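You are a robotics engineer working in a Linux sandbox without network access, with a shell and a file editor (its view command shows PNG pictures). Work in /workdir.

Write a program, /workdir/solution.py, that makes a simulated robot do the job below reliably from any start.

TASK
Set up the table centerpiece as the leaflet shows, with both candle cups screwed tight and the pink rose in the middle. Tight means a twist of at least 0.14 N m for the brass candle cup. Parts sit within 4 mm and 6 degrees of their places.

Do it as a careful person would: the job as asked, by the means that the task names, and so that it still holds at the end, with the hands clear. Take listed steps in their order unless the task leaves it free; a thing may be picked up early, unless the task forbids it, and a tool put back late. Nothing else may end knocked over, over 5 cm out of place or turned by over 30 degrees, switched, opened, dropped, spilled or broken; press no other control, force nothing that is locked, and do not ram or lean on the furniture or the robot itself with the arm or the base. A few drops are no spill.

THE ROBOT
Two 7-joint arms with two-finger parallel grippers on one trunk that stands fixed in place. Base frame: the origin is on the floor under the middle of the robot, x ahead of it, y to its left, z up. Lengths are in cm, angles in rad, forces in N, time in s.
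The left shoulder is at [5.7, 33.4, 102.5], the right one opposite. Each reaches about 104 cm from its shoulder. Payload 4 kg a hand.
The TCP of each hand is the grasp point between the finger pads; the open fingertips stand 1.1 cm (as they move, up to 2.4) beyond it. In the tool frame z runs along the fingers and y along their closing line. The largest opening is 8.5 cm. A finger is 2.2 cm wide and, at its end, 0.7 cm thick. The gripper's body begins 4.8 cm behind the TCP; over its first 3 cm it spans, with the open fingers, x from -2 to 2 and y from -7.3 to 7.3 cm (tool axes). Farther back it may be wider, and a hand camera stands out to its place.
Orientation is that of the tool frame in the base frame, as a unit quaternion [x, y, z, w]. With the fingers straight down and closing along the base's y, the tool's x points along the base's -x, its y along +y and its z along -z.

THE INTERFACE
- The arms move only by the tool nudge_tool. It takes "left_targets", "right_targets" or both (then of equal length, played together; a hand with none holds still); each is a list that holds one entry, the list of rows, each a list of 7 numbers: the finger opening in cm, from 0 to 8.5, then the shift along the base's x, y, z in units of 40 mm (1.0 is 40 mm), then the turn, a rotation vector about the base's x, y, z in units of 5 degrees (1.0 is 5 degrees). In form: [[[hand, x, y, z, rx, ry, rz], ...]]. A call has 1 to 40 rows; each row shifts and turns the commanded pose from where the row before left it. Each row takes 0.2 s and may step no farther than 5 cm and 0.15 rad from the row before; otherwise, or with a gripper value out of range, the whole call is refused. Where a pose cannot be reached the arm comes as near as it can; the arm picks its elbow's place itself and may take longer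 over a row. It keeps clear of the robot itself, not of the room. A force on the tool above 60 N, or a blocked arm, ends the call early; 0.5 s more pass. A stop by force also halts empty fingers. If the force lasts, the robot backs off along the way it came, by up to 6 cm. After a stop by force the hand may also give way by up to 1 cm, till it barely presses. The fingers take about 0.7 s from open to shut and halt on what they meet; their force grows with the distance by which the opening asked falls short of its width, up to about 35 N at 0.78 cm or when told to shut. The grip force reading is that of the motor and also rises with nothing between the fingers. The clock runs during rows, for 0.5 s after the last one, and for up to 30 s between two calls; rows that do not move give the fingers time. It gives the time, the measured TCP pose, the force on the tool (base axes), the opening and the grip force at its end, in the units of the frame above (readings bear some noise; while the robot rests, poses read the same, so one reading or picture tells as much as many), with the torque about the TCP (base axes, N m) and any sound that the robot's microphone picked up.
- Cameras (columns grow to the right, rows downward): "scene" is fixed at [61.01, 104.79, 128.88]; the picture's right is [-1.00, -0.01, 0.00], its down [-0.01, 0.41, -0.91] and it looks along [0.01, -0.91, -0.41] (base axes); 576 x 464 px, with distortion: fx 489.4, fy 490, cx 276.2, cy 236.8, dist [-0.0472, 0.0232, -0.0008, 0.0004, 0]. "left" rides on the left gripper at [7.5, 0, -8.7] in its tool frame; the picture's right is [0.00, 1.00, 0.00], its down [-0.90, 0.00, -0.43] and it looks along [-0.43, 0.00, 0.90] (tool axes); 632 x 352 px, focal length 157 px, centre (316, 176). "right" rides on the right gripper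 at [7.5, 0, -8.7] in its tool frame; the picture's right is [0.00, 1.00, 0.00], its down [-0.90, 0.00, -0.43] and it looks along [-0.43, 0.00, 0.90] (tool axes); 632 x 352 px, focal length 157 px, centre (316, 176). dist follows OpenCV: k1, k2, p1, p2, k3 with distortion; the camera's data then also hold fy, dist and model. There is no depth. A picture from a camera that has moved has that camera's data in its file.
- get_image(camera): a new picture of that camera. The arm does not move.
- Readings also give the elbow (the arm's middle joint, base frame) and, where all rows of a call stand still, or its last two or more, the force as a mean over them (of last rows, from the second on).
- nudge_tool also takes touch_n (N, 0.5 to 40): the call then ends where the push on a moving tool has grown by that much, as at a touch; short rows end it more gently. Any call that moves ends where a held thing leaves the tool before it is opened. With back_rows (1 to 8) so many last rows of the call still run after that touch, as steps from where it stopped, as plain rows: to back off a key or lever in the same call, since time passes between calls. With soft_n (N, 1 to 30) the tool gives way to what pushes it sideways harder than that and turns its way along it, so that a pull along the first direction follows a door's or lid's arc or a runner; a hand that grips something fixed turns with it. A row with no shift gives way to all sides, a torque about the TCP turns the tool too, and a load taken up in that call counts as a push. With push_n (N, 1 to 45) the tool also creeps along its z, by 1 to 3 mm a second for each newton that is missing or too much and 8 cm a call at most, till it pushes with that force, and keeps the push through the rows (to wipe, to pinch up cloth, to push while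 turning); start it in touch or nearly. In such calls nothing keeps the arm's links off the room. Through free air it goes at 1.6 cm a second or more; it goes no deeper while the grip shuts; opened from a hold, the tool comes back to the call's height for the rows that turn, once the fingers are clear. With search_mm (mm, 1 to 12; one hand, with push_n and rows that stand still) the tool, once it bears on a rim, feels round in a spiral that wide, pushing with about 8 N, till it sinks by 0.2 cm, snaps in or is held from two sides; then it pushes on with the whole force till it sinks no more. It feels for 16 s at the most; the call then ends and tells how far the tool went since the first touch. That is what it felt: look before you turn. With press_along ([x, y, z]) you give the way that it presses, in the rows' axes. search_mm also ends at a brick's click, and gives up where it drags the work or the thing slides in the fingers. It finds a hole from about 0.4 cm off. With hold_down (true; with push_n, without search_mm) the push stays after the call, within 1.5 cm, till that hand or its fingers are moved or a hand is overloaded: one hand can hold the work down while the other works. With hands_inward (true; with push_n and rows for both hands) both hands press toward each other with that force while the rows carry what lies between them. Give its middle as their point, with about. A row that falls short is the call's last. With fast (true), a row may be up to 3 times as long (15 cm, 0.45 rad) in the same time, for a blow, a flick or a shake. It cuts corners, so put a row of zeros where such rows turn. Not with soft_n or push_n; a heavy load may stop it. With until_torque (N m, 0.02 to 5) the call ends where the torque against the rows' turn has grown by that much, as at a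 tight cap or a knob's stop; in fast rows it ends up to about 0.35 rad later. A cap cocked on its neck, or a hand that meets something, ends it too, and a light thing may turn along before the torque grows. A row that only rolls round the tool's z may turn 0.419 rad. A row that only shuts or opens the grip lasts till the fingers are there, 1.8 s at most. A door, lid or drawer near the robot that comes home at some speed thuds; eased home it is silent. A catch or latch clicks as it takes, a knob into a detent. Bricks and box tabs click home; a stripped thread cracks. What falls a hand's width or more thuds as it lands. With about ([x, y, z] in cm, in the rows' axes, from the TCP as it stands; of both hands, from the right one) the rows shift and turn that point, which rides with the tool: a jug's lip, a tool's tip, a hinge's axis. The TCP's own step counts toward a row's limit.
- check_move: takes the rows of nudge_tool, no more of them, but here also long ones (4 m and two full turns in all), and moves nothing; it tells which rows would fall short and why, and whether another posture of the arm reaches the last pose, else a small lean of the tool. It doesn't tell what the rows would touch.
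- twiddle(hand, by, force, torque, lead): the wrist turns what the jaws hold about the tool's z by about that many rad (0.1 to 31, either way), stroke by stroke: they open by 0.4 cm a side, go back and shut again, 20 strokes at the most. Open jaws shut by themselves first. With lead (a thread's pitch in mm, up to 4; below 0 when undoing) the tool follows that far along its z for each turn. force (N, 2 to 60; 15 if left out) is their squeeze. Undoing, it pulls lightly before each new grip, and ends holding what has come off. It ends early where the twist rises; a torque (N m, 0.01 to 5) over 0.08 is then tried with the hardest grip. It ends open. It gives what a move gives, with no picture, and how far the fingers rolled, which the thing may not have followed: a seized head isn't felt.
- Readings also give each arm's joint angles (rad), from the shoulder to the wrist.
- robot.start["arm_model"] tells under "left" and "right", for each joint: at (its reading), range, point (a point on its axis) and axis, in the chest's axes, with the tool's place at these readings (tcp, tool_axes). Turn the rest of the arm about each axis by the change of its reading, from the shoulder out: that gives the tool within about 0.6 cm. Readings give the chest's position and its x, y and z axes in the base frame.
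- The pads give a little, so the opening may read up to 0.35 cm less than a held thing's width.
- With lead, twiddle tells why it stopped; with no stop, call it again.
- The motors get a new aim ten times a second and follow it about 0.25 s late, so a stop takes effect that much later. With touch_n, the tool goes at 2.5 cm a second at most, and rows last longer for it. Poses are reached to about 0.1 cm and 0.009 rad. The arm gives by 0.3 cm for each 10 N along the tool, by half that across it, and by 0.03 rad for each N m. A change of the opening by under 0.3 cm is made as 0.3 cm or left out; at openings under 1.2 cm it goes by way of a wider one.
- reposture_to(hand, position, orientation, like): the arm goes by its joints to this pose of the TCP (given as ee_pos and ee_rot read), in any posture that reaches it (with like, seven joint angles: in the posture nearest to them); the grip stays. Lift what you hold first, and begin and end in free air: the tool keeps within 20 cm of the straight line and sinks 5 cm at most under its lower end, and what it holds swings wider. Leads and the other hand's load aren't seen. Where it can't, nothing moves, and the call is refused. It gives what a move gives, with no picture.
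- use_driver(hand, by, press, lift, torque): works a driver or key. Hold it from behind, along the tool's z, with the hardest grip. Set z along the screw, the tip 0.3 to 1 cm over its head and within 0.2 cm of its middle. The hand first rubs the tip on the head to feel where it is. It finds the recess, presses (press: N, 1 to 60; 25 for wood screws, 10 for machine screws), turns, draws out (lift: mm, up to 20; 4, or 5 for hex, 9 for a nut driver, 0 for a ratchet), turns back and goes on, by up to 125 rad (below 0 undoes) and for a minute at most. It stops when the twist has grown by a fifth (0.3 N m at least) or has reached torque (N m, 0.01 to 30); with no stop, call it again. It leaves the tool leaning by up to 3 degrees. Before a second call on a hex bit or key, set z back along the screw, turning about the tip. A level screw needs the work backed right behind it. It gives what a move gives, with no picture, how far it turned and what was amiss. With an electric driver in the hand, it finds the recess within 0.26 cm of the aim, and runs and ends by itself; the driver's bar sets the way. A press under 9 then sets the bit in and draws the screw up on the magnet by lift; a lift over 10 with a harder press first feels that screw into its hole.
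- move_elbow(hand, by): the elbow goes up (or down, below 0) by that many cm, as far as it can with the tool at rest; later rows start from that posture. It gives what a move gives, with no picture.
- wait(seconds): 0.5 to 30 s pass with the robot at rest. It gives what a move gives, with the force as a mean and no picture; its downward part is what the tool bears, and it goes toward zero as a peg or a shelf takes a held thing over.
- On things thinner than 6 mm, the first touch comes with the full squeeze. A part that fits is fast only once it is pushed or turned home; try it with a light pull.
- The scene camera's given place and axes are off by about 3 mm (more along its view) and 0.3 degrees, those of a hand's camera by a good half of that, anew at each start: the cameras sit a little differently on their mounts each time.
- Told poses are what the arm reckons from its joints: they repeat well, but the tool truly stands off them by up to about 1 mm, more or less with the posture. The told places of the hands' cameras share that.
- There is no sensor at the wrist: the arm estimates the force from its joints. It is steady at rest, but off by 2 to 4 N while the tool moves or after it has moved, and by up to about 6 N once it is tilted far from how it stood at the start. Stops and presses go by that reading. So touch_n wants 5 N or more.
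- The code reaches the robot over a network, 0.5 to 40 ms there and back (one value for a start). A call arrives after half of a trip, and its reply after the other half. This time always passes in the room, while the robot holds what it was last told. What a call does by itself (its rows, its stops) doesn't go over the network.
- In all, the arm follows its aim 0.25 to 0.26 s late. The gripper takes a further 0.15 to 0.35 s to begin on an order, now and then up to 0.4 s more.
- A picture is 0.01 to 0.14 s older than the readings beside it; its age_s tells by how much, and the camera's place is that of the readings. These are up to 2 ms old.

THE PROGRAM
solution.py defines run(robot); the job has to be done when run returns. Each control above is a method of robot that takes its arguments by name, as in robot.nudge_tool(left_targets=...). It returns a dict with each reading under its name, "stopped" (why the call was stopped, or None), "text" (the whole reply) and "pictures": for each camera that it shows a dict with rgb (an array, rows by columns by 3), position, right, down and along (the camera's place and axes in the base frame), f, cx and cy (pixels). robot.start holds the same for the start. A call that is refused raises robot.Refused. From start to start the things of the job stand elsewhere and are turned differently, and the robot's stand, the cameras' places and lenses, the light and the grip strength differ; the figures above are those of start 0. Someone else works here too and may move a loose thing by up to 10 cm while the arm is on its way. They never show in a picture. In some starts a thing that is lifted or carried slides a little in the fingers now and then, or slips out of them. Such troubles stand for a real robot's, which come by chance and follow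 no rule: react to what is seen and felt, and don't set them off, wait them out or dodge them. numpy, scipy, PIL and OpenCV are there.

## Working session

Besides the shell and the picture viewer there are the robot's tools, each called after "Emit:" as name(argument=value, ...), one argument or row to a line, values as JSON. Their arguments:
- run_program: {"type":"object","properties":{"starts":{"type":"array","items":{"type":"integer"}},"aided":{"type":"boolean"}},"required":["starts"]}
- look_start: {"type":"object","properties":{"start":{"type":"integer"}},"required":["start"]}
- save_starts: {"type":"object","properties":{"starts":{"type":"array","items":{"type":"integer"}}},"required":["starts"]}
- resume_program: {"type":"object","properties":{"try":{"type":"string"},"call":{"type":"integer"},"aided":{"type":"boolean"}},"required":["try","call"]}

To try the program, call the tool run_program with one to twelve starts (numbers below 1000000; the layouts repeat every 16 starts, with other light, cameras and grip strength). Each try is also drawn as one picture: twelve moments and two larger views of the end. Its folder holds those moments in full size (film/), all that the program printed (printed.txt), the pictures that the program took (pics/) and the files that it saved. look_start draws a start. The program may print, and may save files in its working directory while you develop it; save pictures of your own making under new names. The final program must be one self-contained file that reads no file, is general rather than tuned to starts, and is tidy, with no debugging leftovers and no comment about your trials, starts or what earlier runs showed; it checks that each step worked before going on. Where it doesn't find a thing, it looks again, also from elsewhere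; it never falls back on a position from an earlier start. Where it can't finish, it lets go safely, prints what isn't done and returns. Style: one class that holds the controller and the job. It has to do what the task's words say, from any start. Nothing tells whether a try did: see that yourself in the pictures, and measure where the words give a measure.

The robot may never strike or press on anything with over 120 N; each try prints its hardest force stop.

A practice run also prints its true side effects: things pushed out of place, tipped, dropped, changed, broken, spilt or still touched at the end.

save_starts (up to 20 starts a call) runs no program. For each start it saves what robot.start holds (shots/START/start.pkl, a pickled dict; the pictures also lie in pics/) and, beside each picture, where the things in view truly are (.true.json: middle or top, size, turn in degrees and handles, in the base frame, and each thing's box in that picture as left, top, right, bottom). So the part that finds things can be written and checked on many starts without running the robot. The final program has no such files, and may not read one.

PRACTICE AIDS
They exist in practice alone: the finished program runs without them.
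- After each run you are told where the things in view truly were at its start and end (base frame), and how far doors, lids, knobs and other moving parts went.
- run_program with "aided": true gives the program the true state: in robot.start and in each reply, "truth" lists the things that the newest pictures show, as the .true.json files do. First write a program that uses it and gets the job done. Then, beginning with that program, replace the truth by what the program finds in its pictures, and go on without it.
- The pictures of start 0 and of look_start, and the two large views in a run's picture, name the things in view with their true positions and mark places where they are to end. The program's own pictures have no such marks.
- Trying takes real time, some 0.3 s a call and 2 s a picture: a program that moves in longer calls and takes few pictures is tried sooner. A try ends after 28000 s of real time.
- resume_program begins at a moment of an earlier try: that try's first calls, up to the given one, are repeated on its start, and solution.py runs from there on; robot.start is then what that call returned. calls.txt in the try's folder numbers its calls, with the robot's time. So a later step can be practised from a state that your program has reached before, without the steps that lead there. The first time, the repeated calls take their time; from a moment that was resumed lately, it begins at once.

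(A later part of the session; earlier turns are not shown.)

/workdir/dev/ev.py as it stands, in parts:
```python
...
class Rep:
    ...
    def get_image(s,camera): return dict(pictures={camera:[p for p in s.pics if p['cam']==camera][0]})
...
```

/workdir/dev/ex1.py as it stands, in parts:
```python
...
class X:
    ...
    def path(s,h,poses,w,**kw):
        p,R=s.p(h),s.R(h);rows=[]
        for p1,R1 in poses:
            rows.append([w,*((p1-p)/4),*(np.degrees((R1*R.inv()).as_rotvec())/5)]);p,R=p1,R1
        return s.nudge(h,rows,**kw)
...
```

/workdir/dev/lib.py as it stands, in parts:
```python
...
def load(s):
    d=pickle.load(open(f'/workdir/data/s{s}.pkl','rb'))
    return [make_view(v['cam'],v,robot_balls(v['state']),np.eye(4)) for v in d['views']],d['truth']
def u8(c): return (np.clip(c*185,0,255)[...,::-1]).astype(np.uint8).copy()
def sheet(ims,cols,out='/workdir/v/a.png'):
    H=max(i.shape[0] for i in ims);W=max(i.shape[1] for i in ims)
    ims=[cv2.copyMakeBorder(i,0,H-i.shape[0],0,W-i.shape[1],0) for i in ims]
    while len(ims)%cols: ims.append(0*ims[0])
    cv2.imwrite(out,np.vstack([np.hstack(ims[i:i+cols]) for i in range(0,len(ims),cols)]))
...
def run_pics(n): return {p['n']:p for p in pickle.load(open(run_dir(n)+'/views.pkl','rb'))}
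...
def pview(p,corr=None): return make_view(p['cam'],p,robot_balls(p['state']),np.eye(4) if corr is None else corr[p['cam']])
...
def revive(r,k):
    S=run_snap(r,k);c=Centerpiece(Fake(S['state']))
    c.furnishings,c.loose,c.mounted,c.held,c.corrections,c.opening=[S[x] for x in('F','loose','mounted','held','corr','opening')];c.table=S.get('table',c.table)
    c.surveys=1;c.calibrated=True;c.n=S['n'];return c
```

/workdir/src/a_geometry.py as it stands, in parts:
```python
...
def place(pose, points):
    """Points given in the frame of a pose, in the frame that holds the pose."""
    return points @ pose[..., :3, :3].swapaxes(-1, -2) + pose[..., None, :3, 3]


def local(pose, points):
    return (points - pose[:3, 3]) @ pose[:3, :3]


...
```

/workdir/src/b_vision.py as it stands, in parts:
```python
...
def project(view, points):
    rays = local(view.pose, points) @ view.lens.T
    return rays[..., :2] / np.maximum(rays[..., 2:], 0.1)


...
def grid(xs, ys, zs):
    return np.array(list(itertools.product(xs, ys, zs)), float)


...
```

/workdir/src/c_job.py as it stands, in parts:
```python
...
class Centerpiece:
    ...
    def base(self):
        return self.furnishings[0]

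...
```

View /workdir/runs/071_start325/film.png

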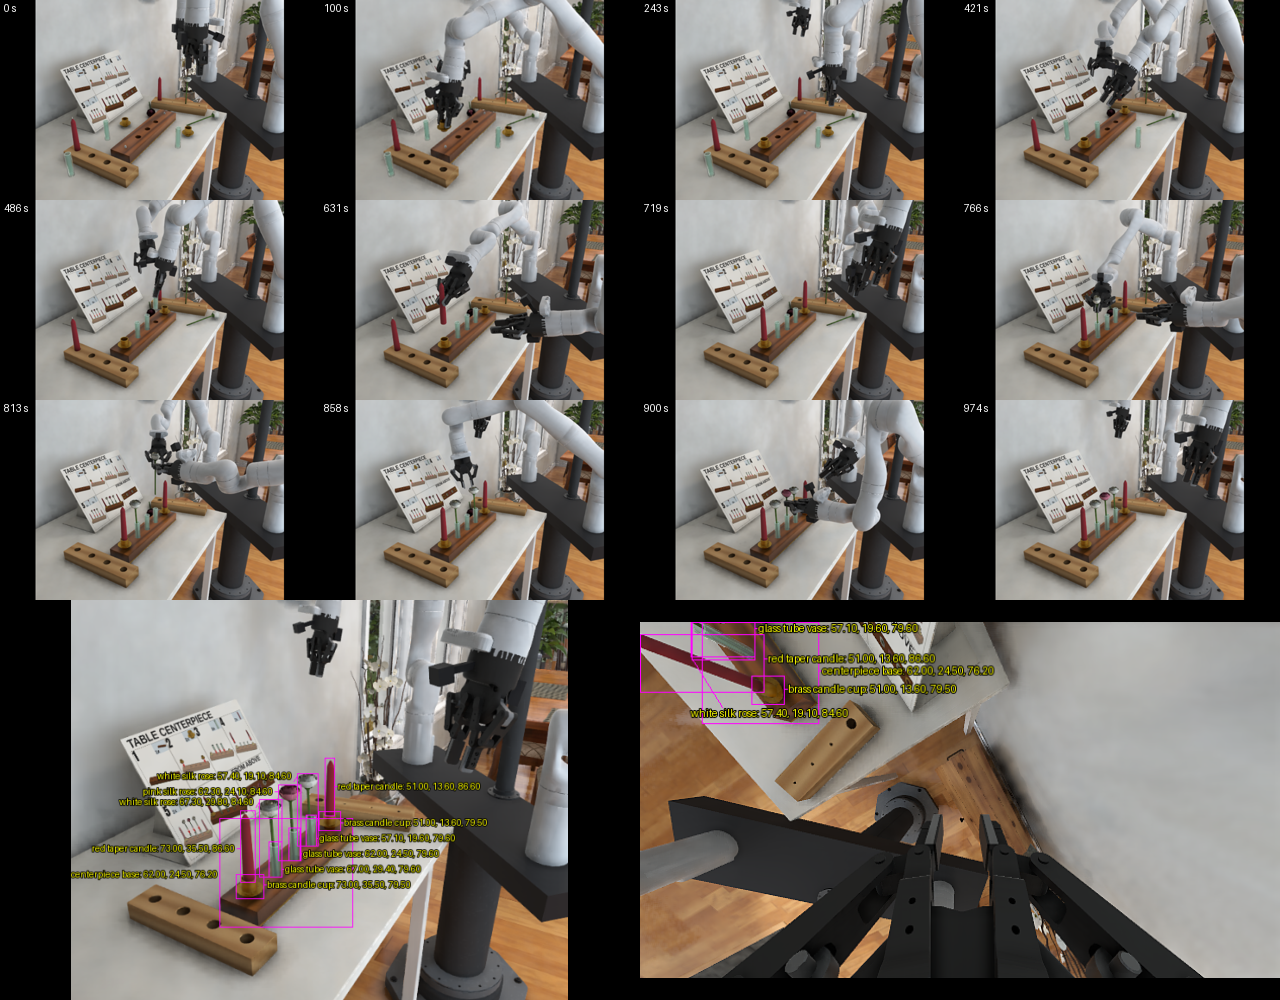

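```bash
cd /workdir; sed -n 232,282p runs/071_start325/calls.txt | cut -c1-250; ls runs/071_start325/pics | sed -n 120,185p | tr '\n' ' '
```

```text
232 451.9 s nudge_tool
233 456.9 s nudge_tool
234 458.2 s nudge_tool
235 459.9 s nudge_tool
236 460.8 s nudge_tool
237 460.8 s get_image
238 460.9 s get_image
239 460.9 s get_image
240 467.1 s nudge_tool
241 469.3 s nudge_tool
242 469.3 s get_image
243 469.3 s get_image
244 470.7 s nudge_tool
245 470.7 s get_image
246 470.7 s get_image
247 471.7 s nudge_tool
248 474.0 s nudge_tool
249 475.5 s nudge_tool
250 477.2 s nudge_tool
251 478.6 s nudge_tool
252 481.6 s nudge_tool
253 485.8 s nudge_tool
254 485.8 s get_image
255 485.8 s get_image
256 485.9 s get_image
257 488.0 s nudge_tool
258 489.2 s nudge_tool
259 489.2 s get_image
260 489.3 s get_image
261 489.3 s get_image
262 490.9 s nudge_tool
263 495.8 s nudge_tool
264 497.1 s nudge_tool
265 498.8 s nudge_tool
266 499.7 s nudge_tool
267 499.7 s get_image
268 499.8 s get_image
269 499.8 s get_image
270 506.4 s nudge_tool
271 508.1 s nudge_tool
272 510.8 s nudge_tool
273 512.6 s reposture_to
274 514.4 s reposture_to
275 516.1 s reposture_to
276 517.6 s reposture_to
277 523.3 s nudge_tool
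278 524.0 s nudge_tool
279 525.1 s wait
280 525.1 s get_image
281 527.4 s nudge_tool
282 528.4 s wait
248_scene.png 256_left.json 256_left.png 257_scene.json 257_scene.png 258_right.json 258_right.png 261_left.json 261_left.png 262_scene.json 262_scene.png 263_right.json 263_right.png 269_left.json 269_left.png 270_scene.json 270_scene.png 271_right.json 271_right.png 274_left.json 274_left.png 275_scene.json 275_scene.png 277_left.json 277_left.png 278_scene.json 278_scene.png 286_left.json 286_left.png 287_scene.json 287_scene.png 288_right.json 288_right.png 291_left.json 291_left.png 292_scene.json 292_scene.png 293_right.json 293_right.png 299_left.json 299_left.png 300_scene.json 300_scene.png 301_right.json 301_right.png 312_right.json 312_right.png 316_right.json 316_right.png 319_right.json 319_right.png 322_right.json 322_right.png 325_right.json 325_right.png 329_left.json 329_left.png 332_left.json 332_left.png 335_left.json 335_left.png 339_left.json 339_left.png 342_left.json 342_left.png 345_left.json 
```

```bash
cd /workdir; cat > solution.py <<'E'
def run(robot):
    print(robot.start["text"][:1500])
    for camera in ("scene", "left", "right"):
        robot.get_image(camera=camera)
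E
echo done
```

```text
done
```

Emit:
resume_program(
  try="071_start325",
  call=270,
)

```text
start 325: the program ran to its end; ended at 506 s after 3 calls; force stops 0; side effects: none; picture: runs/072_start325/film.png
truly, at the start (base frame, cm): centerpiece base middle [62.0, 24.6, 76.2], turned -135.0 degrees; glass tube vase middle [92.2, 41.7, 78.4], turned -106.0 degrees; white silk rose middle [34.2, 19.0, 75.2], turned -77.0 degrees; glass tube vase middle [52.4, 35.6, 78.4], turned 150.0 degrees; pink silk rose middle [54.8, 0.1, 75.2], turned 168.0 degrees; glass tube vase middle [78.6, 23.0, 78.4], turned 62.0 degrees; white silk rose middle [37.4, 5.6, 83.4], turned -45.0 degrees; red taper candle middle [90.0, 32.3, 82.7], turned -136.0 degrees; red taper candle middle [49.0, -2.5, 82.7], turned -125.0 degrees; brass candle cup middle [69.7, 13.5, 75.8], turned -66.0 degrees; brass candle cup middle [45.3, 28.3, 75.8], turned -114.0 degrees; rose holder middle [40.4, 3.6, 75.8], turned -125.0 degrees; centerpiece leaflet middle [76.5, -5.1, 87.3], turned -132.0 degrees
truly, at the end (base frame, cm): centerpiece base middle [62.0, 24.5, 76.2], turned -135.0 degrees; glass tube vase middle [67.0, 29.4, 79.6], turned -86.0 degrees; white silk rose middle [34.2, 19.0, 75.2], turned -77.0 degrees; glass tube vase middle [62.0, 24.5, 79.6], turned 123.0 degrees; pink silk rose middle [54.8, 0.1, 75.2], turned 168.0 degrees; glass tube vase middle [57.1, 19.6, 79.6], turned 59.0 degrees; white silk rose middle [37.4, 5.6, 83.4], turned -45.0 degrees; red taper candle middle [90.0, 32.3, 82.7], turned -136.0 degrees; red taper candle middle [49.0, -2.5, 82.7], turned -125.0 degrees; brass candle cup middle [73.0, 35.5, 79.5], turned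 -21.0 degrees; brass candle cup middle [51.0, 13.6, 79.5], turned -117.0 degrees; rose holder middle [40.4, 3.6, 75.8], turned -125.0 degrees; centerpiece leaflet middle [76.5, -5.1, 87.3], turned -132.0 degrees
time: 506.4
left_ee_pos: [42.01, 50.04, 106.91]
left_ee_rot: [0.99, 0.042, 0.132, -0.005]
left_ft_force: [1.1, 0.6, 1.2]
left_ft_torque: [-0.13, 0.3, -0.1]
left_width: 4.0
left_grasp_force: 0.1
left_joint angles: [0.316, 0.035, 0.894, 1.798, -0.173, 1.093, 0.552]
left_elbow: [8.09, 33.11, 144.51]
right_ee_pos: [55.59, 4.88, 96.36]
right_ee_rot: [0.688, 0.617, 0.283, -0.258]
right_ft_force: [2.1, -0.4, 0.5]
right_ft_torque: [-0.09, 0.07, 0.26]
right_width: 8.52
right_grasp_force: 0.1
right_joint angles: [0.407, 0.623, 0.131, 1.576, -1.086, 0.918, 1.84]
right_elbow: [28.8, -23.69, 136.61]
left joints allow a turn about the tool's z of: [2.443, -4.538]
chest position: [0.0, -0.0, 102.49]
chest axes: [[1.0, 0.0001, 0.0], [-0.0001, 1.0, 0.0], [0.0, 0.0, 1.0]]
```

Emit:
resume_program(
  try="071_start325",
  call=276,
)

```text
start 325: the program ran to its end; ended at 518 s after 3 calls; force stops 1, the hardest at 64 N; side effects: none; picture: runs/073_start325/film.png
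truly, at the start (base frame, cm): centerpiece base middle [62.0, 24.6, 76.2], turned -135.0 degrees; glass tube vase middle [92.2, 41.7, 78.4], turned -106.0 degrees; white silk rose middle [34.2, 19.0, 75.2], turned -77.0 degrees; glass tube vase middle [52.4, 35.6, 78.4], turned 150.0 degrees; pink silk rose middle [54.8, 0.1, 75.2], turned 168.0 degrees; glass tube vase middle [78.6, 23.0, 78.4], turned 62.0 degrees; white silk rose middle [37.4, 5.6, 83.4], turned -45.0 degrees; red taper candle middle [90.0, 32.3, 82.7], turned -136.0 degrees; red taper candle middle [49.0, -2.5, 82.7], turned -125.0 degrees; brass candle cup middle [69.7, 13.5, 75.8], turned -66.0 degrees; brass candle cup middle [45.3, 28.3, 75.8], turned -114.0 degrees; rose holder middle [40.4, 3.6, 75.8], turned -125.0 degrees; centerpiece leaflet middle [76.5, -5.1, 87.3], turned -132.0 degrees
truly, at the end (base frame, cm): centerpiece base middle [62.0, 24.5, 76.2], turned -135.0 degrees; glass tube vase middle [67.0, 29.4, 79.6], turned -86.0 degrees; white silk rose middle [34.2, 19.0, 75.2], turned -77.0 degrees; glass tube vase middle [62.0, 24.5, 79.6], turned 123.0 degrees; pink silk rose middle [54.8, 0.1, 75.2], turned 168.0 degrees; glass tube vase middle [57.1, 19.6, 79.6], turned 59.0 degrees; white silk rose middle [37.4, 5.6, 83.4], turned -45.0 degrees; red taper candle middle [90.0, 32.3, 82.7], turned -136.0 degrees; red taper candle middle [49.0, -2.5, 82.7], turned -125.0 degrees; brass candle cup middle [73.0, 35.5, 79.5], turned -21.0 degrees; brass candle cup middle [51.0, 13.6, 79.5], turned -117.0 degrees; centerpiece leaflet middle [76.5, -5.1, 87.3], turned -132.0 degrees
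time: 517.6
left_ee_pos: [42.05, 49.97, 106.91]
left_ee_rot: [0.99, 0.041, 0.132, -0.005]
left_ft_force: [1.5, 0.8, 1.6]
left_ft_torque: [-0.22, 0.28, 0.0]
left_width: 4.0
left_grasp_force: 0.1
left_joint angles: [0.318, 0.035, 0.892, 1.796, -0.171, 1.093, 0.548]
left_elbow: [8.09, 33.11, 144.51]
right_ee_pos: [78.59, -23.61, 119.14]
right_ee_rot: [0.8, 0.294, 0.486, 0.195]
right_ft_force: [-7.0, 3.4, 6.2]
right_ft_torque: [-0.13, -0.01, 0.03]
right_width: 3.92
right_grasp_force: 0.1
right_joint angles: [0.41, 0.389, 0.283, 1.461, 0.461, 0.248, 0.108]
right_elbow: [21.0, -27.09, 141.41]
chest position: [-0.02, 0.01, 102.49]
chest axes: [[1.0, -0.0001, 0.0002], [0.0001, 1.0, -0.0001], [-0.0002, 0.0001, 1.0]]
stops so far: 1, the hardest at 64 N
stopped (right hand): the force on the tool passed its limit at 64 N (the readings are from after the stop); the commanded pose is now the measured one
```

```bash
cd /workdir; cp dev/final_v3.py solution.py; ls runs/073_start325/pics; python - <<'E'
import cv2,glob,numpy as np
fs=sorted(glob.glob('/workdir/runs/073_start325/pics/*.png'))[-3:]
ims=[cv2.imread(f) for f in fs];print(fs)
H=max(i.shape[0] for i in ims)
ims=[cv2.copyMakeBorder(i,0,H-i.shape[0],0,0,0) for i in ims]
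cv2.imwrite('/tmp/v.png',np.hstack(ims))
E
sed -n 1,250p src/a_geometry.py
```

```text
319_scene.json
319_scene.png
320_left.json
320_left.png
321_right.json
321_right.png
['/workdir/runs/073_start325/pics/319_scene.png', '/workdir/runs/073_start325/pics/320_left.png', '/workdir/runs/073_start325/pics/321_right.png']
"""Sets up the table centerpiece in the leaflet's order: cups, tubes, candles, roses.

Lengths are in cm. A pose is a 4 x 4 matrix, and most helpers take whole stacks of them.
"""
import itertools
from contextlib import suppress
from copy import copy
from types import SimpleNamespace as Record

import cv2
import numpy as np
from scipy import ndimage
from scipy.spatial.transform import Rotation

X, Y, Z = 0, 1, 2
HANDS = ("left", "right")
OTHER = {"left": "right", "right": "left"}

# ---------------------------------------------------------------- poses


def turn(axis, angle):
    """The rotation about a coordinate axis."""
    angle = np.asarray(angle, float)
    pose = np.tile(np.eye(4), angle.shape + (1, 1))
    i, j = (axis + 1) % 3, (axis + 2) % 3
    pose[..., i, i] = pose[..., j, j] = np.cos(angle)
    pose[..., j, i] = np.sin(angle)
    pose[..., i, j] = -np.sin(angle)
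    return pose


def shift(x=0.0, y=0.0, z=0.0):
    offset = np.stack(np.broadcast_arrays(x, y, z), -1)
    pose = np.tile(np.eye(4), offset.shape[:-1] + (1, 1))
    pose[..., :3, 3] = offset
    return pose


def spin(vector):
    """The rotation that a rotation vector stands for."""
    pose = np.tile(np.eye(4), vector.shape[:-1] + (1, 1))
    pose[..., :3, :3] = Rotation.from_rotvec(vector.reshape(-1, 3)).as_matrix().reshape(vector.shape + (3,))
    return pose


def place(pose, points):
    """Points given in the frame of a pose, in the frame that holds the pose."""
    return points @ pose[..., :3, :3].swapaxes(-1, -2) + pose[..., None, :3, 3]


def local(pose, points):
    return (points - pose[:3, 3]) @ pose[:3, :3]


def length(vectors):
    return np.linalg.norm(vectors, axis=-1)


def unit(vectors):
    return vectors / np.maximum(length(vectors), 1e-9)[..., None]


def wrap(angle):
    return (angle + np.pi) % (2 * np.pi) - np.pi


def difference(start, end):
    """The shift and the rotation vector from one pose to another, in base axes."""
    change = end[..., :3, :3] @ start[..., :3, :3].swapaxes(-1, -2)
    vector = Rotation.from_matrix(change.reshape(-1, 3, 3)).as_rotvec().reshape(change.shape[:-1])
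    return end[..., :3, 3] - start[..., :3, 3], vector


def between(start, end, stride=2.0, sweep=0.08):
    """Evenly spaced poses after start, up to end, along a new third last axis."""
    step, vector = difference(start, end)
    count = int(max(length(step).max() / stride, length(vector).max() / sweep)) + 1
    share = np.arange(1, count + 1)[:, None] / count
    poses = spin(vector[..., None, :] * share) @ start[..., None, :, :]
    poses[..., :3, 3] = start[..., None, :3, 3] + step[..., None, :] * share
    return poses


def through(keys, stride=2.0, sweep=0.08):
    """Evenly spaced poses along the straight lines through key poses."""
    keys = np.broadcast_arrays(*keys)
    legs = [between(a, b, stride, sweep) for a, b in zip(keys, keys[1:])]
    return np.concatenate([keys[0][..., None, :, :]] + legs, -3)


def aim(azimuth, lean):
    """A tool that leans from straight down toward an azimuth, with its camera on top."""
    return turn(Z, azimuth) @ turn(Y, np.pi - lean) @ turn(Z, np.pi)


def along(foot, axis):
    """A pose at foot whose z is the given axis."""
    axis = unit(np.asarray(axis, float))
    return shift(*foot) @ turn(Z, np.arctan2(axis[Y], axis[X])) @ turn(Y, np.arccos(np.clip(axis[Z], -1, 1)))


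# ---------------------------------------------------------------- the robot's arms

SHOULDER = {"left": np.array([6.0, 33.0, 102.5]), "right": np.array([6.0, -33.0, 102.5])}
UPPER_ARM, FOREARM, HAND_LENGTH = 42.08, 31.43, 30.95
LINKS = ((0, 0), (0, 0), (1.18, 0), (0, UPPER_ARM), (-1.28, 0), (0, FOREARM), (0, 0))
SIDE = {"left": 1, "right": -1}
JOINT_SIGN = {"left": np.array([-1, 1, 1, 1, 1, 1, 1]), "right": np.array([1, 1, -1, 1, -1, 1, -1])}
JOINT_LOW = np.array([-3.054, -2.199, -3.054, 0.035, -3.054, -2.042, -3.054])
JOINT_HIGH = np.array([3.054, 2.199, 3.054, 2.53, 3.054, 2.042, 3.054])
LINK_RADIUS = 5.3
REACH = 72.3


def forward(hand, joints):
    """The frames of the seven joints and of the TCP."""
    angles = joints * JOINT_SIGN[hand]
    frame, frames = shift(*SHOULDER[hand]), []
    for i, (aside, link) in enumerate(LINKS):
        frame = frame @ shift(y=aside * SIDE[hand], z=link) @ turn(Y if i % 2 else Z, angles[..., i])
        frames.append(frame)
    return frames + [frame @ shift(z=HAND_LENGTH) @ turn(Z, np.pi)]


def inverse(hand, pose, swivel, flip):
    """Rough joint angles for a pose; swivel swings the elbow outward from on top, flip (+-1) bends the wrist."""
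    reach = wrist_offset(hand, pose)
    bend = np.arccos(np.clip((length(reach) ** 2 - UPPER_ARM ** 2 - FOREARM ** 2) / (2 * UPPER_ARM * FOREARM), -1, 1))
    heading = np.arctan2(reach[..., Y], reach[..., X])
    upper = (turn(Z, heading) @ turn(Y, np.arccos(unit(reach)[..., Z])) @ turn(Z, -swivel * SIDE[hand])
             @ turn(Y, -np.arctan2(FOREARM * np.sin(bend), UPPER_ARM + FOREARM * np.cos(bend))))
    wrist = (upper @ turn(Y, bend)).swapaxes(-1, -2)[..., :3, :3] @ (pose @ turn(Z, np.pi))[..., :3, :3]

    def euler(m, sign):
        return (np.arctan2(sign * m[..., Y, Z], sign * m[..., X, Z]), sign * np.arccos(np.clip(m[..., Z, Z], -1, 1)),
                np.arctan2(sign * m[..., Z, Y], -sign * m[..., Z, X]))

    ahead = np.where(upper[..., X, Z] * np.cos(heading) + upper[..., Y, Z] * np.sin(heading) < 0, -1, 1)
    return np.stack(np.broadcast_arrays(*euler(upper, ahead), bend, *euler(wrist, flip)), -1) * JOINT_SIGN[hand]


def follow(hand, joints, path):
    """The joint angles along a path, for an arm that always moves its joints least."""
    track = []
    for k in range(path.shape[-3]):
        for _ in range(2):
            frames = forward(hand, joints)
            axes = np.stack([f[..., :3, Y if i % 2 else Z] for i, f in enumerate(frames[:7])], -2)
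            arms = np.stack([frames[7][..., :3, 3] - f[..., :3, 3] for f in frames[:7]], -2)
            rates = np.concatenate([np.cross(axes, arms) / 100, axes], -1) * JOINT_SIGN[hand][:, None]
            step, vector = difference(frames[7], path[..., k, :, :])
            error = np.concatenate([step / 100, vector], -1)[..., None]
            change = rates @ np.linalg.solve(rates.swapaxes(-1, -2) @ rates + 1e-5 * np.eye(6), error)
            joints = joints + np.clip(change[..., 0], -0.3, 0.3)
        track.append(joints)
    return np.stack(track, -2)


def joint_room(joints):
    """How far the joints are from their limits, the least of them."""
    return np.minimum(joints - JOINT_LOW, JOINT_HIGH - joints).min(-1)


def fingertip(opening):
    """How far the fingertips stand beyond the TCP."""
    return np.sqrt(5.75 ** 2 - (opening / 2 - 0.57) ** 2) - 3.3


def hand_balls(opening):
    """Balls (x, y, z, radius) that cover a hand, in its tool frame."""
    gap, tip, wide = opening / 2, fingertip(opening), opening / 8.5
    finger = [(x, gap + 0.4, tip - back, 0.45) for x in (-0.68, 0.68) for back in (0.42, 1.3, 2.2, 3.1)]
    finger += [(0, gap + 1.2, tip - 4.3, 1.35), (0, gap + 1.9, tip - 5.5, 1.4),
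               (0, 3.4 + 2.3 * wide, -4.8 - 1.9 * wide, 1.45), (0, 4.2 + 0.8 * wide, -6.4 - 2.2 * wide, 1.5),
               (0, 1 + gap / 2, tip / 2 - 6.7, 1.8)]
    body = [(0, 0, -10, 3.9), (0, 0, -13, 3.9), (7.6, 0, -9.4, 2.1), (5.5, 0, -12.5, 1.8), (-4.6, 0, -9.8, 2.4),
            (-4.6, 0, -11.5, 2.4), (6, 2, -18.5, 3), (6, -2, -18.5, 3)]
    body += [(x, y, -7.4, 1.5) for x in (-2.1, 2.1) for y in (-0.9, 0.9)]
    body += [(0, 0, z, 4.7) for z in (-17.5, -21.5, -26)]
    return np.array(finger + [(x, -y, z, r) for x, y, z, r in finger] + body)


def carried(pose, balls):
    """Balls that ride on a pose."""
    centres = place(pose, balls[:, :3])
    return np.concatenate([centres, np.broadcast_to(balls[:, 3:], centres.shape[:-1] + (1,))], -1)


def link_balls(frames):
    """Balls that cover an arm from the middle of its upper arm to its wrist."""
    upper = np.array([(0, 0, z, LINK_RADIUS) for z in np.linspace(UPPER_ARM / 2, UPPER_ARM, 4)])
    lower = np.array([(0, 0, z, LINK_RADIUS) for z in np.linspace(FOREARM / 5, FOREARM, 5)])
    return np.concatenate([carried(frames[2], upper), carried(frames[4], lower)], -2)


def arm_balls(hand, joints, balls):
    frames = forward(hand, joints)
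    return np.concatenate([carried(frames[7], balls), link_balls(frames)], -2)


def wrist_offset(hand, pose):
    return pose[..., :3, 3] - HAND_LENGTH * pose[..., :3, Z] - SHOULDER[hand]


def raised(hand, pose, level):
    """A pose lifted to a level, and drawn toward the shoulder as far as the arm's reach demands."""
    if level < pose[Z, 3] + 0.1:
        return pose
    pose = shift(z=level - pose[Z, 3]) @ pose
    offset = wrist_offset(hand, pose)
    excess = max(length(offset[:2]) - np.sqrt(max(REACH ** 2 - offset[Z] ** 2, 0)) + 0.5, 0)
    return shift(*-excess * unit(offset[:2])) @ pose


# ---------------------------------------------------------------- solids


def block(pose, half):
    return Record(pose=pose, half=np.array(half, float))


def drum(pose, radius, low, high):
    return Record(pose=pose @ shift(z=(low + high) / 2), half=np.array([radius, (high - low) / 2]))


def distance(solid, points):
    """From points to the surface of a block or drum, below zero inside it."""
    offsets = np.abs(local(solid.pose, points))
    if len(solid.half) == 2:
        offsets = np.stack([np.hypot(offsets[..., X], offsets[..., Y]), offsets[..., Z]], -1)
    offsets = offsets - solid.half
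    return length(np.maximum(offsets, 0)) + np.minimum(offsets.max(-1), 0)


def clearance(balls, solids):
    """The least gap between each set of balls and the solids."""
    gaps = np.full(balls.shape[:-1], 99.0)
    for solid in solids:
        near = length(balls[..., :3] - solid.pose[:3, 3]) < length(solid.half) + 10
        gaps[near] = np.minimum(gaps[near], distance(solid, balls[near][:, :3]) - balls[near][:, 3])
    return gaps.min(-1)


def arm_solids(hand, joints):
    """Solids that cover a whole arm."""
    frames = forward(hand, joints)
    return [drum(frames[2], LINK_RADIUS, -5, UPPER_ARM + 5), drum(frames[4], LINK_RADIUS, -5, FOREARM + 5),
            drum(frames[7], 4.8, -HAND_LENGTH - 5, -6), block(frames[7] @ shift(1.5, 0, -14), (8.5, 4.5, 7.5)),
            block(frames[7] @ shift(z=-4), (2, 7.3, 6.4))]
```

View /tmp/v.png

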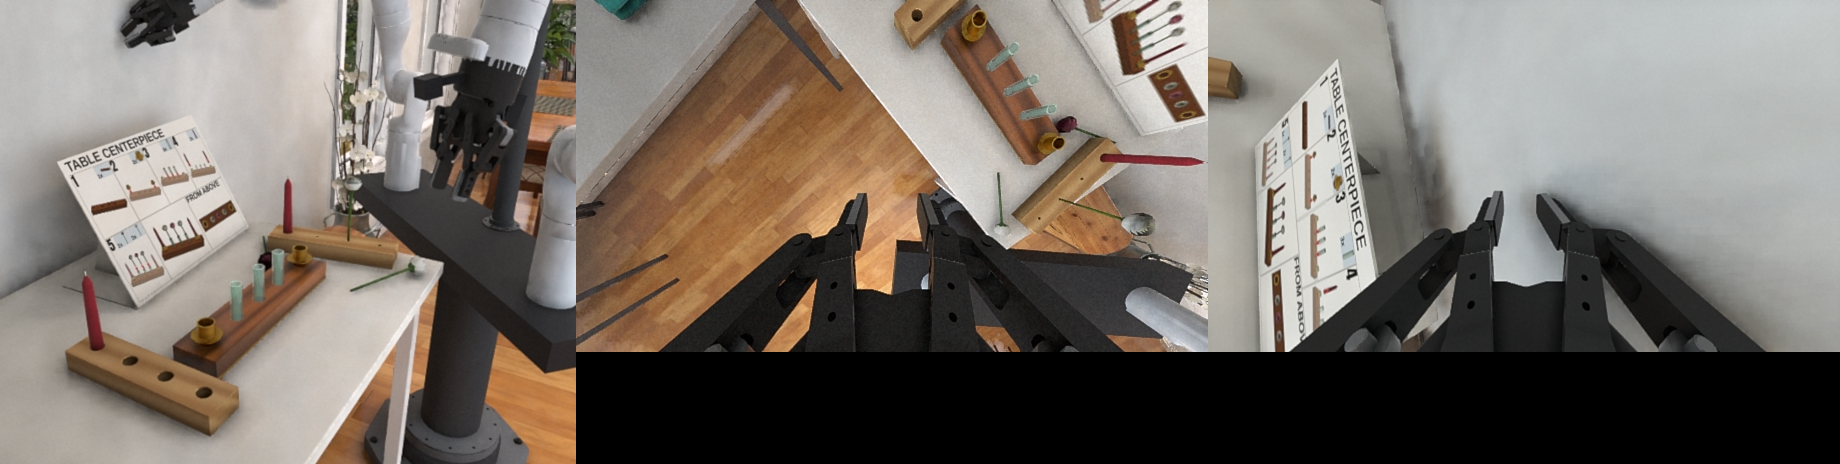

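```bash
cd /workdir; grep -n -A48 '^def find_table' src/b_vision.py; grep -n -A50 '^def find_furnishings' src/b_vision.py; grep -n -A22 '^def solids_of' src/b_vision.py; cat dev/lib.py
```

```text
300:def find_table(views, boards):
301-    """The table top as a block, from the corner that it turns toward the robot."""
302-    votes = vote(views, "grey", boards, np.array([[10.0, -45.0, TABLE], [80.0, 45.0, TABLE]]))
303-    for board in boards:
304-        fill(votes, board, 0.5, 0.8)
305-    inside, outside = (grid(np.arange(2, 29, 2), side * np.array([0.4, 0.9, 1.5]), [0]) for side in (1, -1))
306-    corner, _ = best_places(votes, *(np.vstack([edge, edge[:, [Y, X, Z]]]) for edge in (inside, outside)), 1)[0]
307-    return block(corner @ shift(59.5, 59.5, -2.5), (60, 60, 2.5))
308-
309-
310-def seen_share(views, name, points):
311-    """The mean evidence for a colour at some points, over the pictures that show them."""
312-    total, count = 0.0, 0
313-    for view in views:
314-        pixels = project(view, points)
315-        shown = in_picture(view, pixels) & ~behind_robot(view, points)
316-        total += sample(evidence(view, name), pixels[None])[0] @ shown
317-        count += shown.sum()
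318-    return total / (count + 1)
319-
320-
321-def in_picture(view, pixels, margin=2):
322-    return ((pixels > margin) & (pixels < np.array(view.size) - 1 - margin)).all(-1)
323-
324-
325-def head_points(pose):
326-    return place(pose, np.concatenate([ring(1.3, ROSE_HEAD + 0.5, 8), ring(0.9, ROSE_HEAD - 0.5, 6)]))
327-
328-
329-def hidden(view, points, solids):
330-    """Which points a picture does not show, as they lie outside it or behind the robot or a solid."""
331-    unseen = ~in_picture(view, project(view, points), 4) | behind_robot(view, points)
332-    sight = points[:, None] + unit(view.pose[:3, 3] - points)[:, None] * np.geomspace(0.5, 16, 12)[:, None]
333-    for solid in solids:
334-        unseen |= distance(solid, sight).min(-1) <= 0
335-    return unseen
336-
337-
338-def log_colours(view, points):
339-    return np.log(sample(cv2.GaussianBlur(view.colour, (0, 0), 0.6), project(view, points)[None])[0] + 0.04)
340-
341-
342-def end_contrast(views, pose, solids):
343-    """How much the foot of a lying tube differs from its middle; the thick bottom does, the mouth hardly."""
344-    points = place(pose, grid([0], [0], (0.3, 0.6, 0.9, 1.2, 2.4, 2.8, 3.2)))
345-    reds = [log_colours(view, points)[:, 0] for view in views if not hidden(view, points, solids).any()]
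346-    return np.median([np.abs(red[:4] - red[4:].mean()).mean() for red in reds] or [0.025])
347-
348-
280:def find_furnishings(views):
281-    """The base, the two racks and the leaflet, roughly, each with a score."""
282-    votes, found = vote(views, "wood"), []
283-    for kind, count in (("base", 1), ("rack", 2)):
284-        long, wide = BOARDS[kind]
285-        inside = grid(np.linspace(0.8 - long, long - 0.8, 8), (0.8 - wide, wide - 0.8), [BOARD - 0.3])
286-        outside = np.concatenate([grid(np.linspace(-long, long, 6), (-wide - 1.2, wide + 1.2), [BOARD + 0.3]),
287-                                  grid((-long - 1.2, long + 1.2), (-2, 0, 2), [BOARD + 0.3])])
288-        for pose, score in best_places(votes, inside, outside, count):
289-            found.append(Record(kind=kind, pose=pose, score=score))
290-            fill(votes, solids_of(found[-1])[0], 0.5)
291-    # The drawings of the wooden base on the leaflet, each from one end to the other, across and up the sheet.
292-    drawings = [((-19, 19.9), (-11.3, 18.8)), ((-9.3, 19.1), (-1.3, 18)), ((0.6, 19.1), (8.5, 18)),
293-                ((-8.5, 5.7), (3.3, 4)), ((6.3, 8), (18.8, 8)), ((6.3, 5.8), (18.8, 5.8))]
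294-    printed = np.concatenate([np.linspace((a[0], 0, a[1]), (b[0], 0, b[1]), 4) for a, b in drawings])
295-    blank = np.concatenate([printed[:12] - [0, 0, 2.8], printed[12:16] - [0, 0, 2.6], printed[16:20] + [0, 0, 2.5]])
296-    pose, score = best_places(votes, place(LEAFLET_SHEET, printed), place(LEAFLET_SHEET, blank), 1)[0]
297-    return found + [Record(kind="leaflet", pose=pose, score=score)]
298-
299-
300-def find_table(views, boards):
301-    """The table top as a block, from the corner that it turns toward the robot."""
302-    votes = vote(views, "grey", boards, np.array([[10.0, -45.0, TABLE], [80.0, 45.0, TABLE]]))
303-    for board in boards:
304-        fill(votes, board, 0.5, 0.8)
305-    inside, outside = (grid(np.arange(2, 29, 2), side * np.array([0.4, 0.9, 1.5]), [0]) for side in (1, -1))
306-    corner, _ = best_places(votes, *(np.vstack([edge, edge[:, [Y, X, Z]]]) for edge in (inside, outside)), 1)[0]
307-    return block(corner @ shift(59.5, 59.5, -2.5), (60, 60, 2.5))
308-
309-
310-def seen_share(views, name, points):
311-    """The mean evidence for a colour at some points, over the pictures that show them."""
312-    total, count = 0.0, 0
313-    for view in views:
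314-        pixels = project(view, points)
315-        shown = in_picture(view, pixels) & ~behind_robot(view, points)
316-        total += sample(evidence(view, name), pixels[None])[0] @ shown
317-        count += shown.sum()
318-    return total / (count + 1)
319-
320-
321-def in_picture(view, pixels, margin=2):
322-    return ((pixels > margin) & (pixels < np.array(view.size) - 1 - margin)).all(-1)
323-
324-
325-def head_points(pose):
326-    return place(pose, np.concatenate([ring(1.3, ROSE_HEAD + 0.5, 8), ring(0.9, ROSE_HEAD - 0.5, 6)]))
327-
328-
329-def hidden(view, points, solids):
330-    """Which points a picture does not show, as they lie outside it or behind the robot or a solid."""
271:def solids_of(thing):
272-    if thing.kind in PARTS:
273-        return [drum(thing.pose, *size) for size in PARTS[thing.kind].drums]
274-    if thing.kind == "leaflet":
275-        return [block(thing.pose @ LEAFLET_SHEET @ shift(0, 0.2, 15), (21.8, 1.0, 15.5)),
276-                block(thing.pose @ shift(0, 6, 10), (21.8, 4.5, 10)), block(thing.pose @ shift(z=1), (21.8, 9.6, 1))]
277-    return [block(thing.pose @ shift(z=BOARD / 2), (*BOARDS[thing.kind], BOARD / 2))]
278-
279-
280-def find_furnishings(views):
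281-    """The base, the two racks and the leaflet, roughly, each with a score."""
282-    votes, found = vote(views, "wood"), []
283-    for kind, count in (("base", 1), ("rack", 2)):
284-        long, wide = BOARDS[kind]
285-        inside = grid(np.linspace(0.8 - long, long - 0.8, 8), (0.8 - wide, wide - 0.8), [BOARD - 0.3])
286-        outside = np.concatenate([grid(np.linspace(-long, long, 6), (-wide - 1.2, wide + 1.2), [BOARD + 0.3]),
287-                                  grid((-long - 1.2, long + 1.2), (-2, 0, 2), [BOARD + 0.3])])
288-        for pose, score in best_places(votes, inside, outside, count):
289-            found.append(Record(kind=kind, pose=pose, score=score))
290-            fill(votes, solids_of(found[-1])[0], 0.5)
291-    # The drawings of the wooden base on the leaflet, each from one end to the other, across and up the sheet.
292-    drawings = [((-19, 19.9), (-11.3, 18.8)), ((-9.3, 19.1), (-1.3, 18)), ((0.6, 19.1), (8.5, 18)),
293-                ((-8.5, 5.7), (3.3, 4)), ((6.3, 8), (18.8, 8)), ((6.3, 5.8), (18.8, 5.8))]
import pickle,time,glob,sys,os
import numpy as np
np.set_printoptions(precision=2,suppress=True,linewidth=170)
SRC=''.join(open(f).read() for f in sorted(glob.glob('/workdir/src/*.py')))
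open('/tmp/sol_%d.py'%os.getpid(),'w').write(SRC)
exec(compile(SRC,'/tmp/sol_%d.py'%os.getpid(),'exec'))
def robot_balls(st): return np.concatenate([arm_balls(h,np.array(st[h+'_joint angles']),hand_balls(st[h+'_width'])) for h in HANDS])
def load(s):
    d=pickle.load(open(f'/workdir/data/s{s}.pkl','rb'))
    return [make_view(v['cam'],v,robot_balls(v['state']),np.eye(4)) for v in d['views']],d['truth']
def u8(c): return (np.clip(c*185,0,255)[...,::-1]).astype(np.uint8).copy()
def sheet(ims,cols,out='/workdir/v/a.png'):
    H=max(i.shape[0] for i in ims);W=max(i.shape[1] for i in ims)
    ims=[cv2.copyMakeBorder(i,0,H-i.shape[0],0,W-i.shape[1],0) for i in ims]
    while len(ims)%cols: ims.append(0*ims[0])
    cv2.imwrite(out,np.vstack([np.hstack(ims[i:i+cols]) for i in range(0,len(ims),cols)]))
def run_dir(n): return glob.glob('/workdir/runs/%s*'%n)[0]
def run_pics(n): return {p['n']:p for p in pickle.load(open(run_dir(n)+'/views.pkl','rb'))}
def run_snap(n,k=None):
    fs=sorted(glob.glob(run_dir(n)+'/snap*.pkl'))
    if k is not None: fs=[f for f in fs if int(f[-8:-4])<=k]
    return pickle.load(open(fs[-1],'rb'))
def pview(p,corr=None): return make_view(p['cam'],p,robot_balls(p['state']),np.eye(4) if corr is None else corr[p['cam']])
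def overlay(v,things,centre,half=12,size=400,solids=(),reach=3):
    c=project(v,np.array([centre]))[0];d=local(v.pose,np.array([centre]))[0,2];r=half*v.lens[0,0]/d;k=size/(2*r)
    M=np.array([[k,0,size/2-k*c[0]],[0,k,size/2-k*c[1]]]);im=cv2.warpAffine(u8(v.colour),M,(size,size),flags=cv2.INTER_CUBIC)
    P=lambda q:tuple(np.round((M@np.r_[q,1])*8).astype(int))
    for t in things:
        for col,pts,n in contour(v,t):
            for q in project(v,pts): cv2.circle(im,P(q),4,(255,128,0),-1,cv2.LINE_AA,3)
        e=edges(v,t,list(solids),reach)
        for row,q in zip(e,project(v,e[:,:3])):
            cv2.circle(im,P(q),8,(0,255,0),-1,cv2.LINE_AA,3)
            if row[6]>.2: cv2.circle(im,P(q+row[3:5]*row[5]),8,(0,0,255),-1,cv2.LINE_AA,3)
    return im
class Fake:
    Refused=KeyError
    def __init__(s,st): s.start=st
def revive(r,k):
    S=run_snap(r,k);c=Centerpiece(Fake(S['state']))
    c.furnishings,c.loose,c.mounted,c.held,c.corrections,c.opening=[S[x] for x in('F','loose','mounted','held','corr','opening')];c.table=S.get('table',c.table)
    c.surveys=1;c.calibrated=True;c.n=S['n'];return c
```

```bash
cd /workdir/dev; cat > walls.py <<'E'
from lib import *
import re
lay={}
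for d in sorted(glob.glob('/workdir/runs/0[3-7]*_start*')):
    try: t=open(d+'/log.txt').read()
    except OSError: continue
    m=re.search(r'([\d.]+) #(\d+)\s+> choose cup',t)
    if m and float(m[1])<150 and os.path.exists(d+'/snap%04d.pkl'%int(m[2])):
        S=pickle.load(open(d+'/snap%04d.pkl'%int(m[2]),'rb'))
        if len(S['loose'])==10 and S.get('table') is not None: lay.setdefault(int(d.split('start')[1])%16,[]).append((os.path.basename(d),int(m[2])))
for L in sorted(lay):
    for r in lay[L][-2:]:
        c=revive(*r);T=c.table;lf=c.furnishings[3]
        print(L,r[0],'table',T.pose[:2,3].round(1),np.degrees(np.arctan2(T.pose[1,0],T.pose[0,0])).round(1),T.half.round(1),'leaflet in table',local(T.pose,lf.pose[:3,3])[:2].round(1),np.degrees(np.arctan2(lf.pose[1,0],lf.pose[0,0])).round(0),'base',local(T.pose,c.base.pose[:3,3])[:2].round(1))
pickle.dump(lay,open('/tmp/lay.pkl','wb'))
E
python walls.py
```

```text
0 039_start32 table [113.1  10.5] -45.0 [60.  60.   2.5] leaflet in table [ -5.4 -20.3] -129.0 base [-36.9 -24.3]
0 041_start112 table [113.1  10.5] -45.0 [60.  60.   2.5] leaflet in table [ -5.8 -19.9] -129.0 base [-37.1 -24.3]
1 036_start17 table [109.6   0. ] -45.0 [60.  60.   2.5] leaflet in table [ -3.6 -23.4] -141.0 base [-35.8 -23.9]
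1 039_start33 table [109.6   0. ] -45.0 [60.  60.   2.5] leaflet in table [ -3.6 -23.4] -141.0 base [-35.9 -24. ]
2 058_start114 table [109.6  14. ] -45.0 [60.  60.   2.5] leaflet in table [ -6.5 -24.9] -144.0 base [-36.5 -26.1]
2 070_start306 table [109.6  14. ] -45.0 [60.  60.   2.5] leaflet in table [ -6.5 -24.9] -144.0 base [-36.4 -26.2]
3 039_start35 table [106.1   3.5] -45.0 [60.  60.   2.5] leaflet in table [ -6.5 -20.6] -129.0 base [-34.6 -22.6]
3 060_start211 table [106.1   3.5] -45.0 [60.  60.   2.5] leaflet in table [ -6.5 -20.6] -129.0 base [-34.6 -22.5]
4 057_start100 table [106.1  17.5] -45.0 [60.  60.   2.5] leaflet in table [ -6.5 -27.7] -138.0 base [-35.7 -23.4]
4 067_start100 table [106.1  17.5] -45.0 [60.  60.   2.5] leaflet in table [ -6.5 -27.7] -138.0 base [-35.6 -23.4]
5 049_start101 table [102.6  14. ] -45.0 [60.  60.   2.5] leaflet in table [ -4.7 -32.3] -132.0 base [-36.3 -21.3]
5 067_start213 table [102.6  14. ] -45.0 [60.  60.   2.5] leaflet in table [ -4.7 -32.3] -132.0 base [-36.2 -21.4]
6 057_start102 table [109.6   0. ] -45.0 [60.  60.   2.5] leaflet in table [ -7.9 -12.8] -135.0 base [-36.2 -22.3]
6 067_start214 table [109.6   0. ] -45.0 [60.  60.   2.5] leaflet in table [ -7.5 -12.5] -135.0 base [-36.  -22.2]
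7 058_start103 table [102.6  14. ] -45.0 [60.  60.   2.5] leaflet in table [ -7.5 -23.8] -135.0 base [-39.6 -25.8]
7 067_start215 table [102.6  14. ] -45.0 [60.  60.   2.5] leaflet in table [ -7.9 -23.4] -135.0 base [-39.6 -25.7]
8 039_start40 table [106.1  -3.5] -45.0 [60.  60.   2.5] leaflet in table [ -6.1 -28.7] -138.0 base [-35.2 -26. ]
8 049_start104 table [106.1  -3.5] -45.0 [60.  60.   2.5] leaflet in table [ -6.5 -28.4] -135.0 base [-35.1 -25.9]
9 036_start25 table [113.1   3.5] -45.0 [60.  60.   2.5] leaflet in table [ -6.8 -23.8] -135.0 base [-35.5 -23.6]
9 049_start105 table [113.1   3.5] -45.0 [60.  60.   2.5] leaflet in table [ -6.8 -23.8] -135.0 base [-35.5 -23.6]
10 067_start218 table [106.1   3.5] -45.0 [60.  60.   2.5] leaflet in table [ -7.5 -23.8] -135.0 base [-35.5 -23.6]
10 070_start314 table [106.1   3.5] -45.0 [60.  60.   2.5] leaflet in table [ -7.5 -23.8] -135.0 base [-35.6 -23.6]
11 067_start107 table [106.1   3.5] -45.0 [60.  60.   2.5] leaflet in table [ -8.2 -21. ] -135.0 base [-31.4 -25.9]
11 067_start203 table [106.6   3.5] -45.0 [60.  60.   2.5] leaflet in table [ -8.6 -21.3] -135.0 base [-31.6 -26.2]
12 060_start204 table [106.1  -3. ] -45.0 [60.  60.   2.5] leaflet in table [ -7.5 -23.8] -135.0 base [-35.3 -23.9]
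12 067_start220 table [106.1  -3.5] -45.0 [60.  60.   2.5] leaflet in table [ -7.2 -23.4] -135.0 base [-35.5 -23.6]
13 055_start109 table [106.1   3.5] -45.0 [60.  60.   2.5] leaflet in table [ -5.1 -17.8] -126.0 base [-32.9 -23.7]
13 067_start221 table [106.1   3.5] -45.0 [60.  60.   2.5] leaflet in table [ -5.1 -18.5] -126.0 base [-32.9 -23.5]
14 049_start110 table [109.6   0. ] -45.0 [60.  60.   2.5] leaflet in table [ -7.5 -23.8] -138.0 base [-35.5 -23.6]
14 067_start222 table [109.6   0. ] -45.0 [60.  60.   2.5] leaflet in table [ -7.5 -23.8] -135.0 base [-35.5 -23.5]
15 055_start111 table [109.6   0. ] -45.0 [60.  60.   2.5] leaflet in table [ -7.2 -23.4] -135.0 base [-35.3 -23.5]
15 057_start111 table [109.6   0. ] -45.0 [60.  60.   2.5] leaflet in table [ -7.2 -23.4] -135.0 base [-35.3 -23.5]
```

```bash
cd /workdir/dev; cat > room.py <<'E'
from lib import *
lay=pickle.load(open('/tmp/lay.pkl','rb'));r=lay[int(sys.argv[1])][-1]
c=revive(*r);P=run_pics(r[0]);ims=[]
for n in sorted(P)[:14]:
    p=P[n];v=pview(p);im=u8(v.colour)
    for x,col in ((10.5,(0,0,255)),(-59.5,(0,255,0))):
        pts=place(c.table.pose,grid([x],np.arange(-60,70,2),[2.5]));ok=local(v.pose,pts)[:,2]>5
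        for q in project(v,pts[ok]):
            if np.abs(q).max()<2000: cv2.circle(im,tuple(int(a) for a in q),1,col,-1)
    cv2.putText(im,'%d %s'%(n,p['cam']),(5,20),0,.6,(255,0,0),2);ims.append(im)
sheet([ims[i] for i in (0,1,2,4,5,6,9,10,11,12,13,8)],3)
E
python room.py 5
```

```text
(no output)
```

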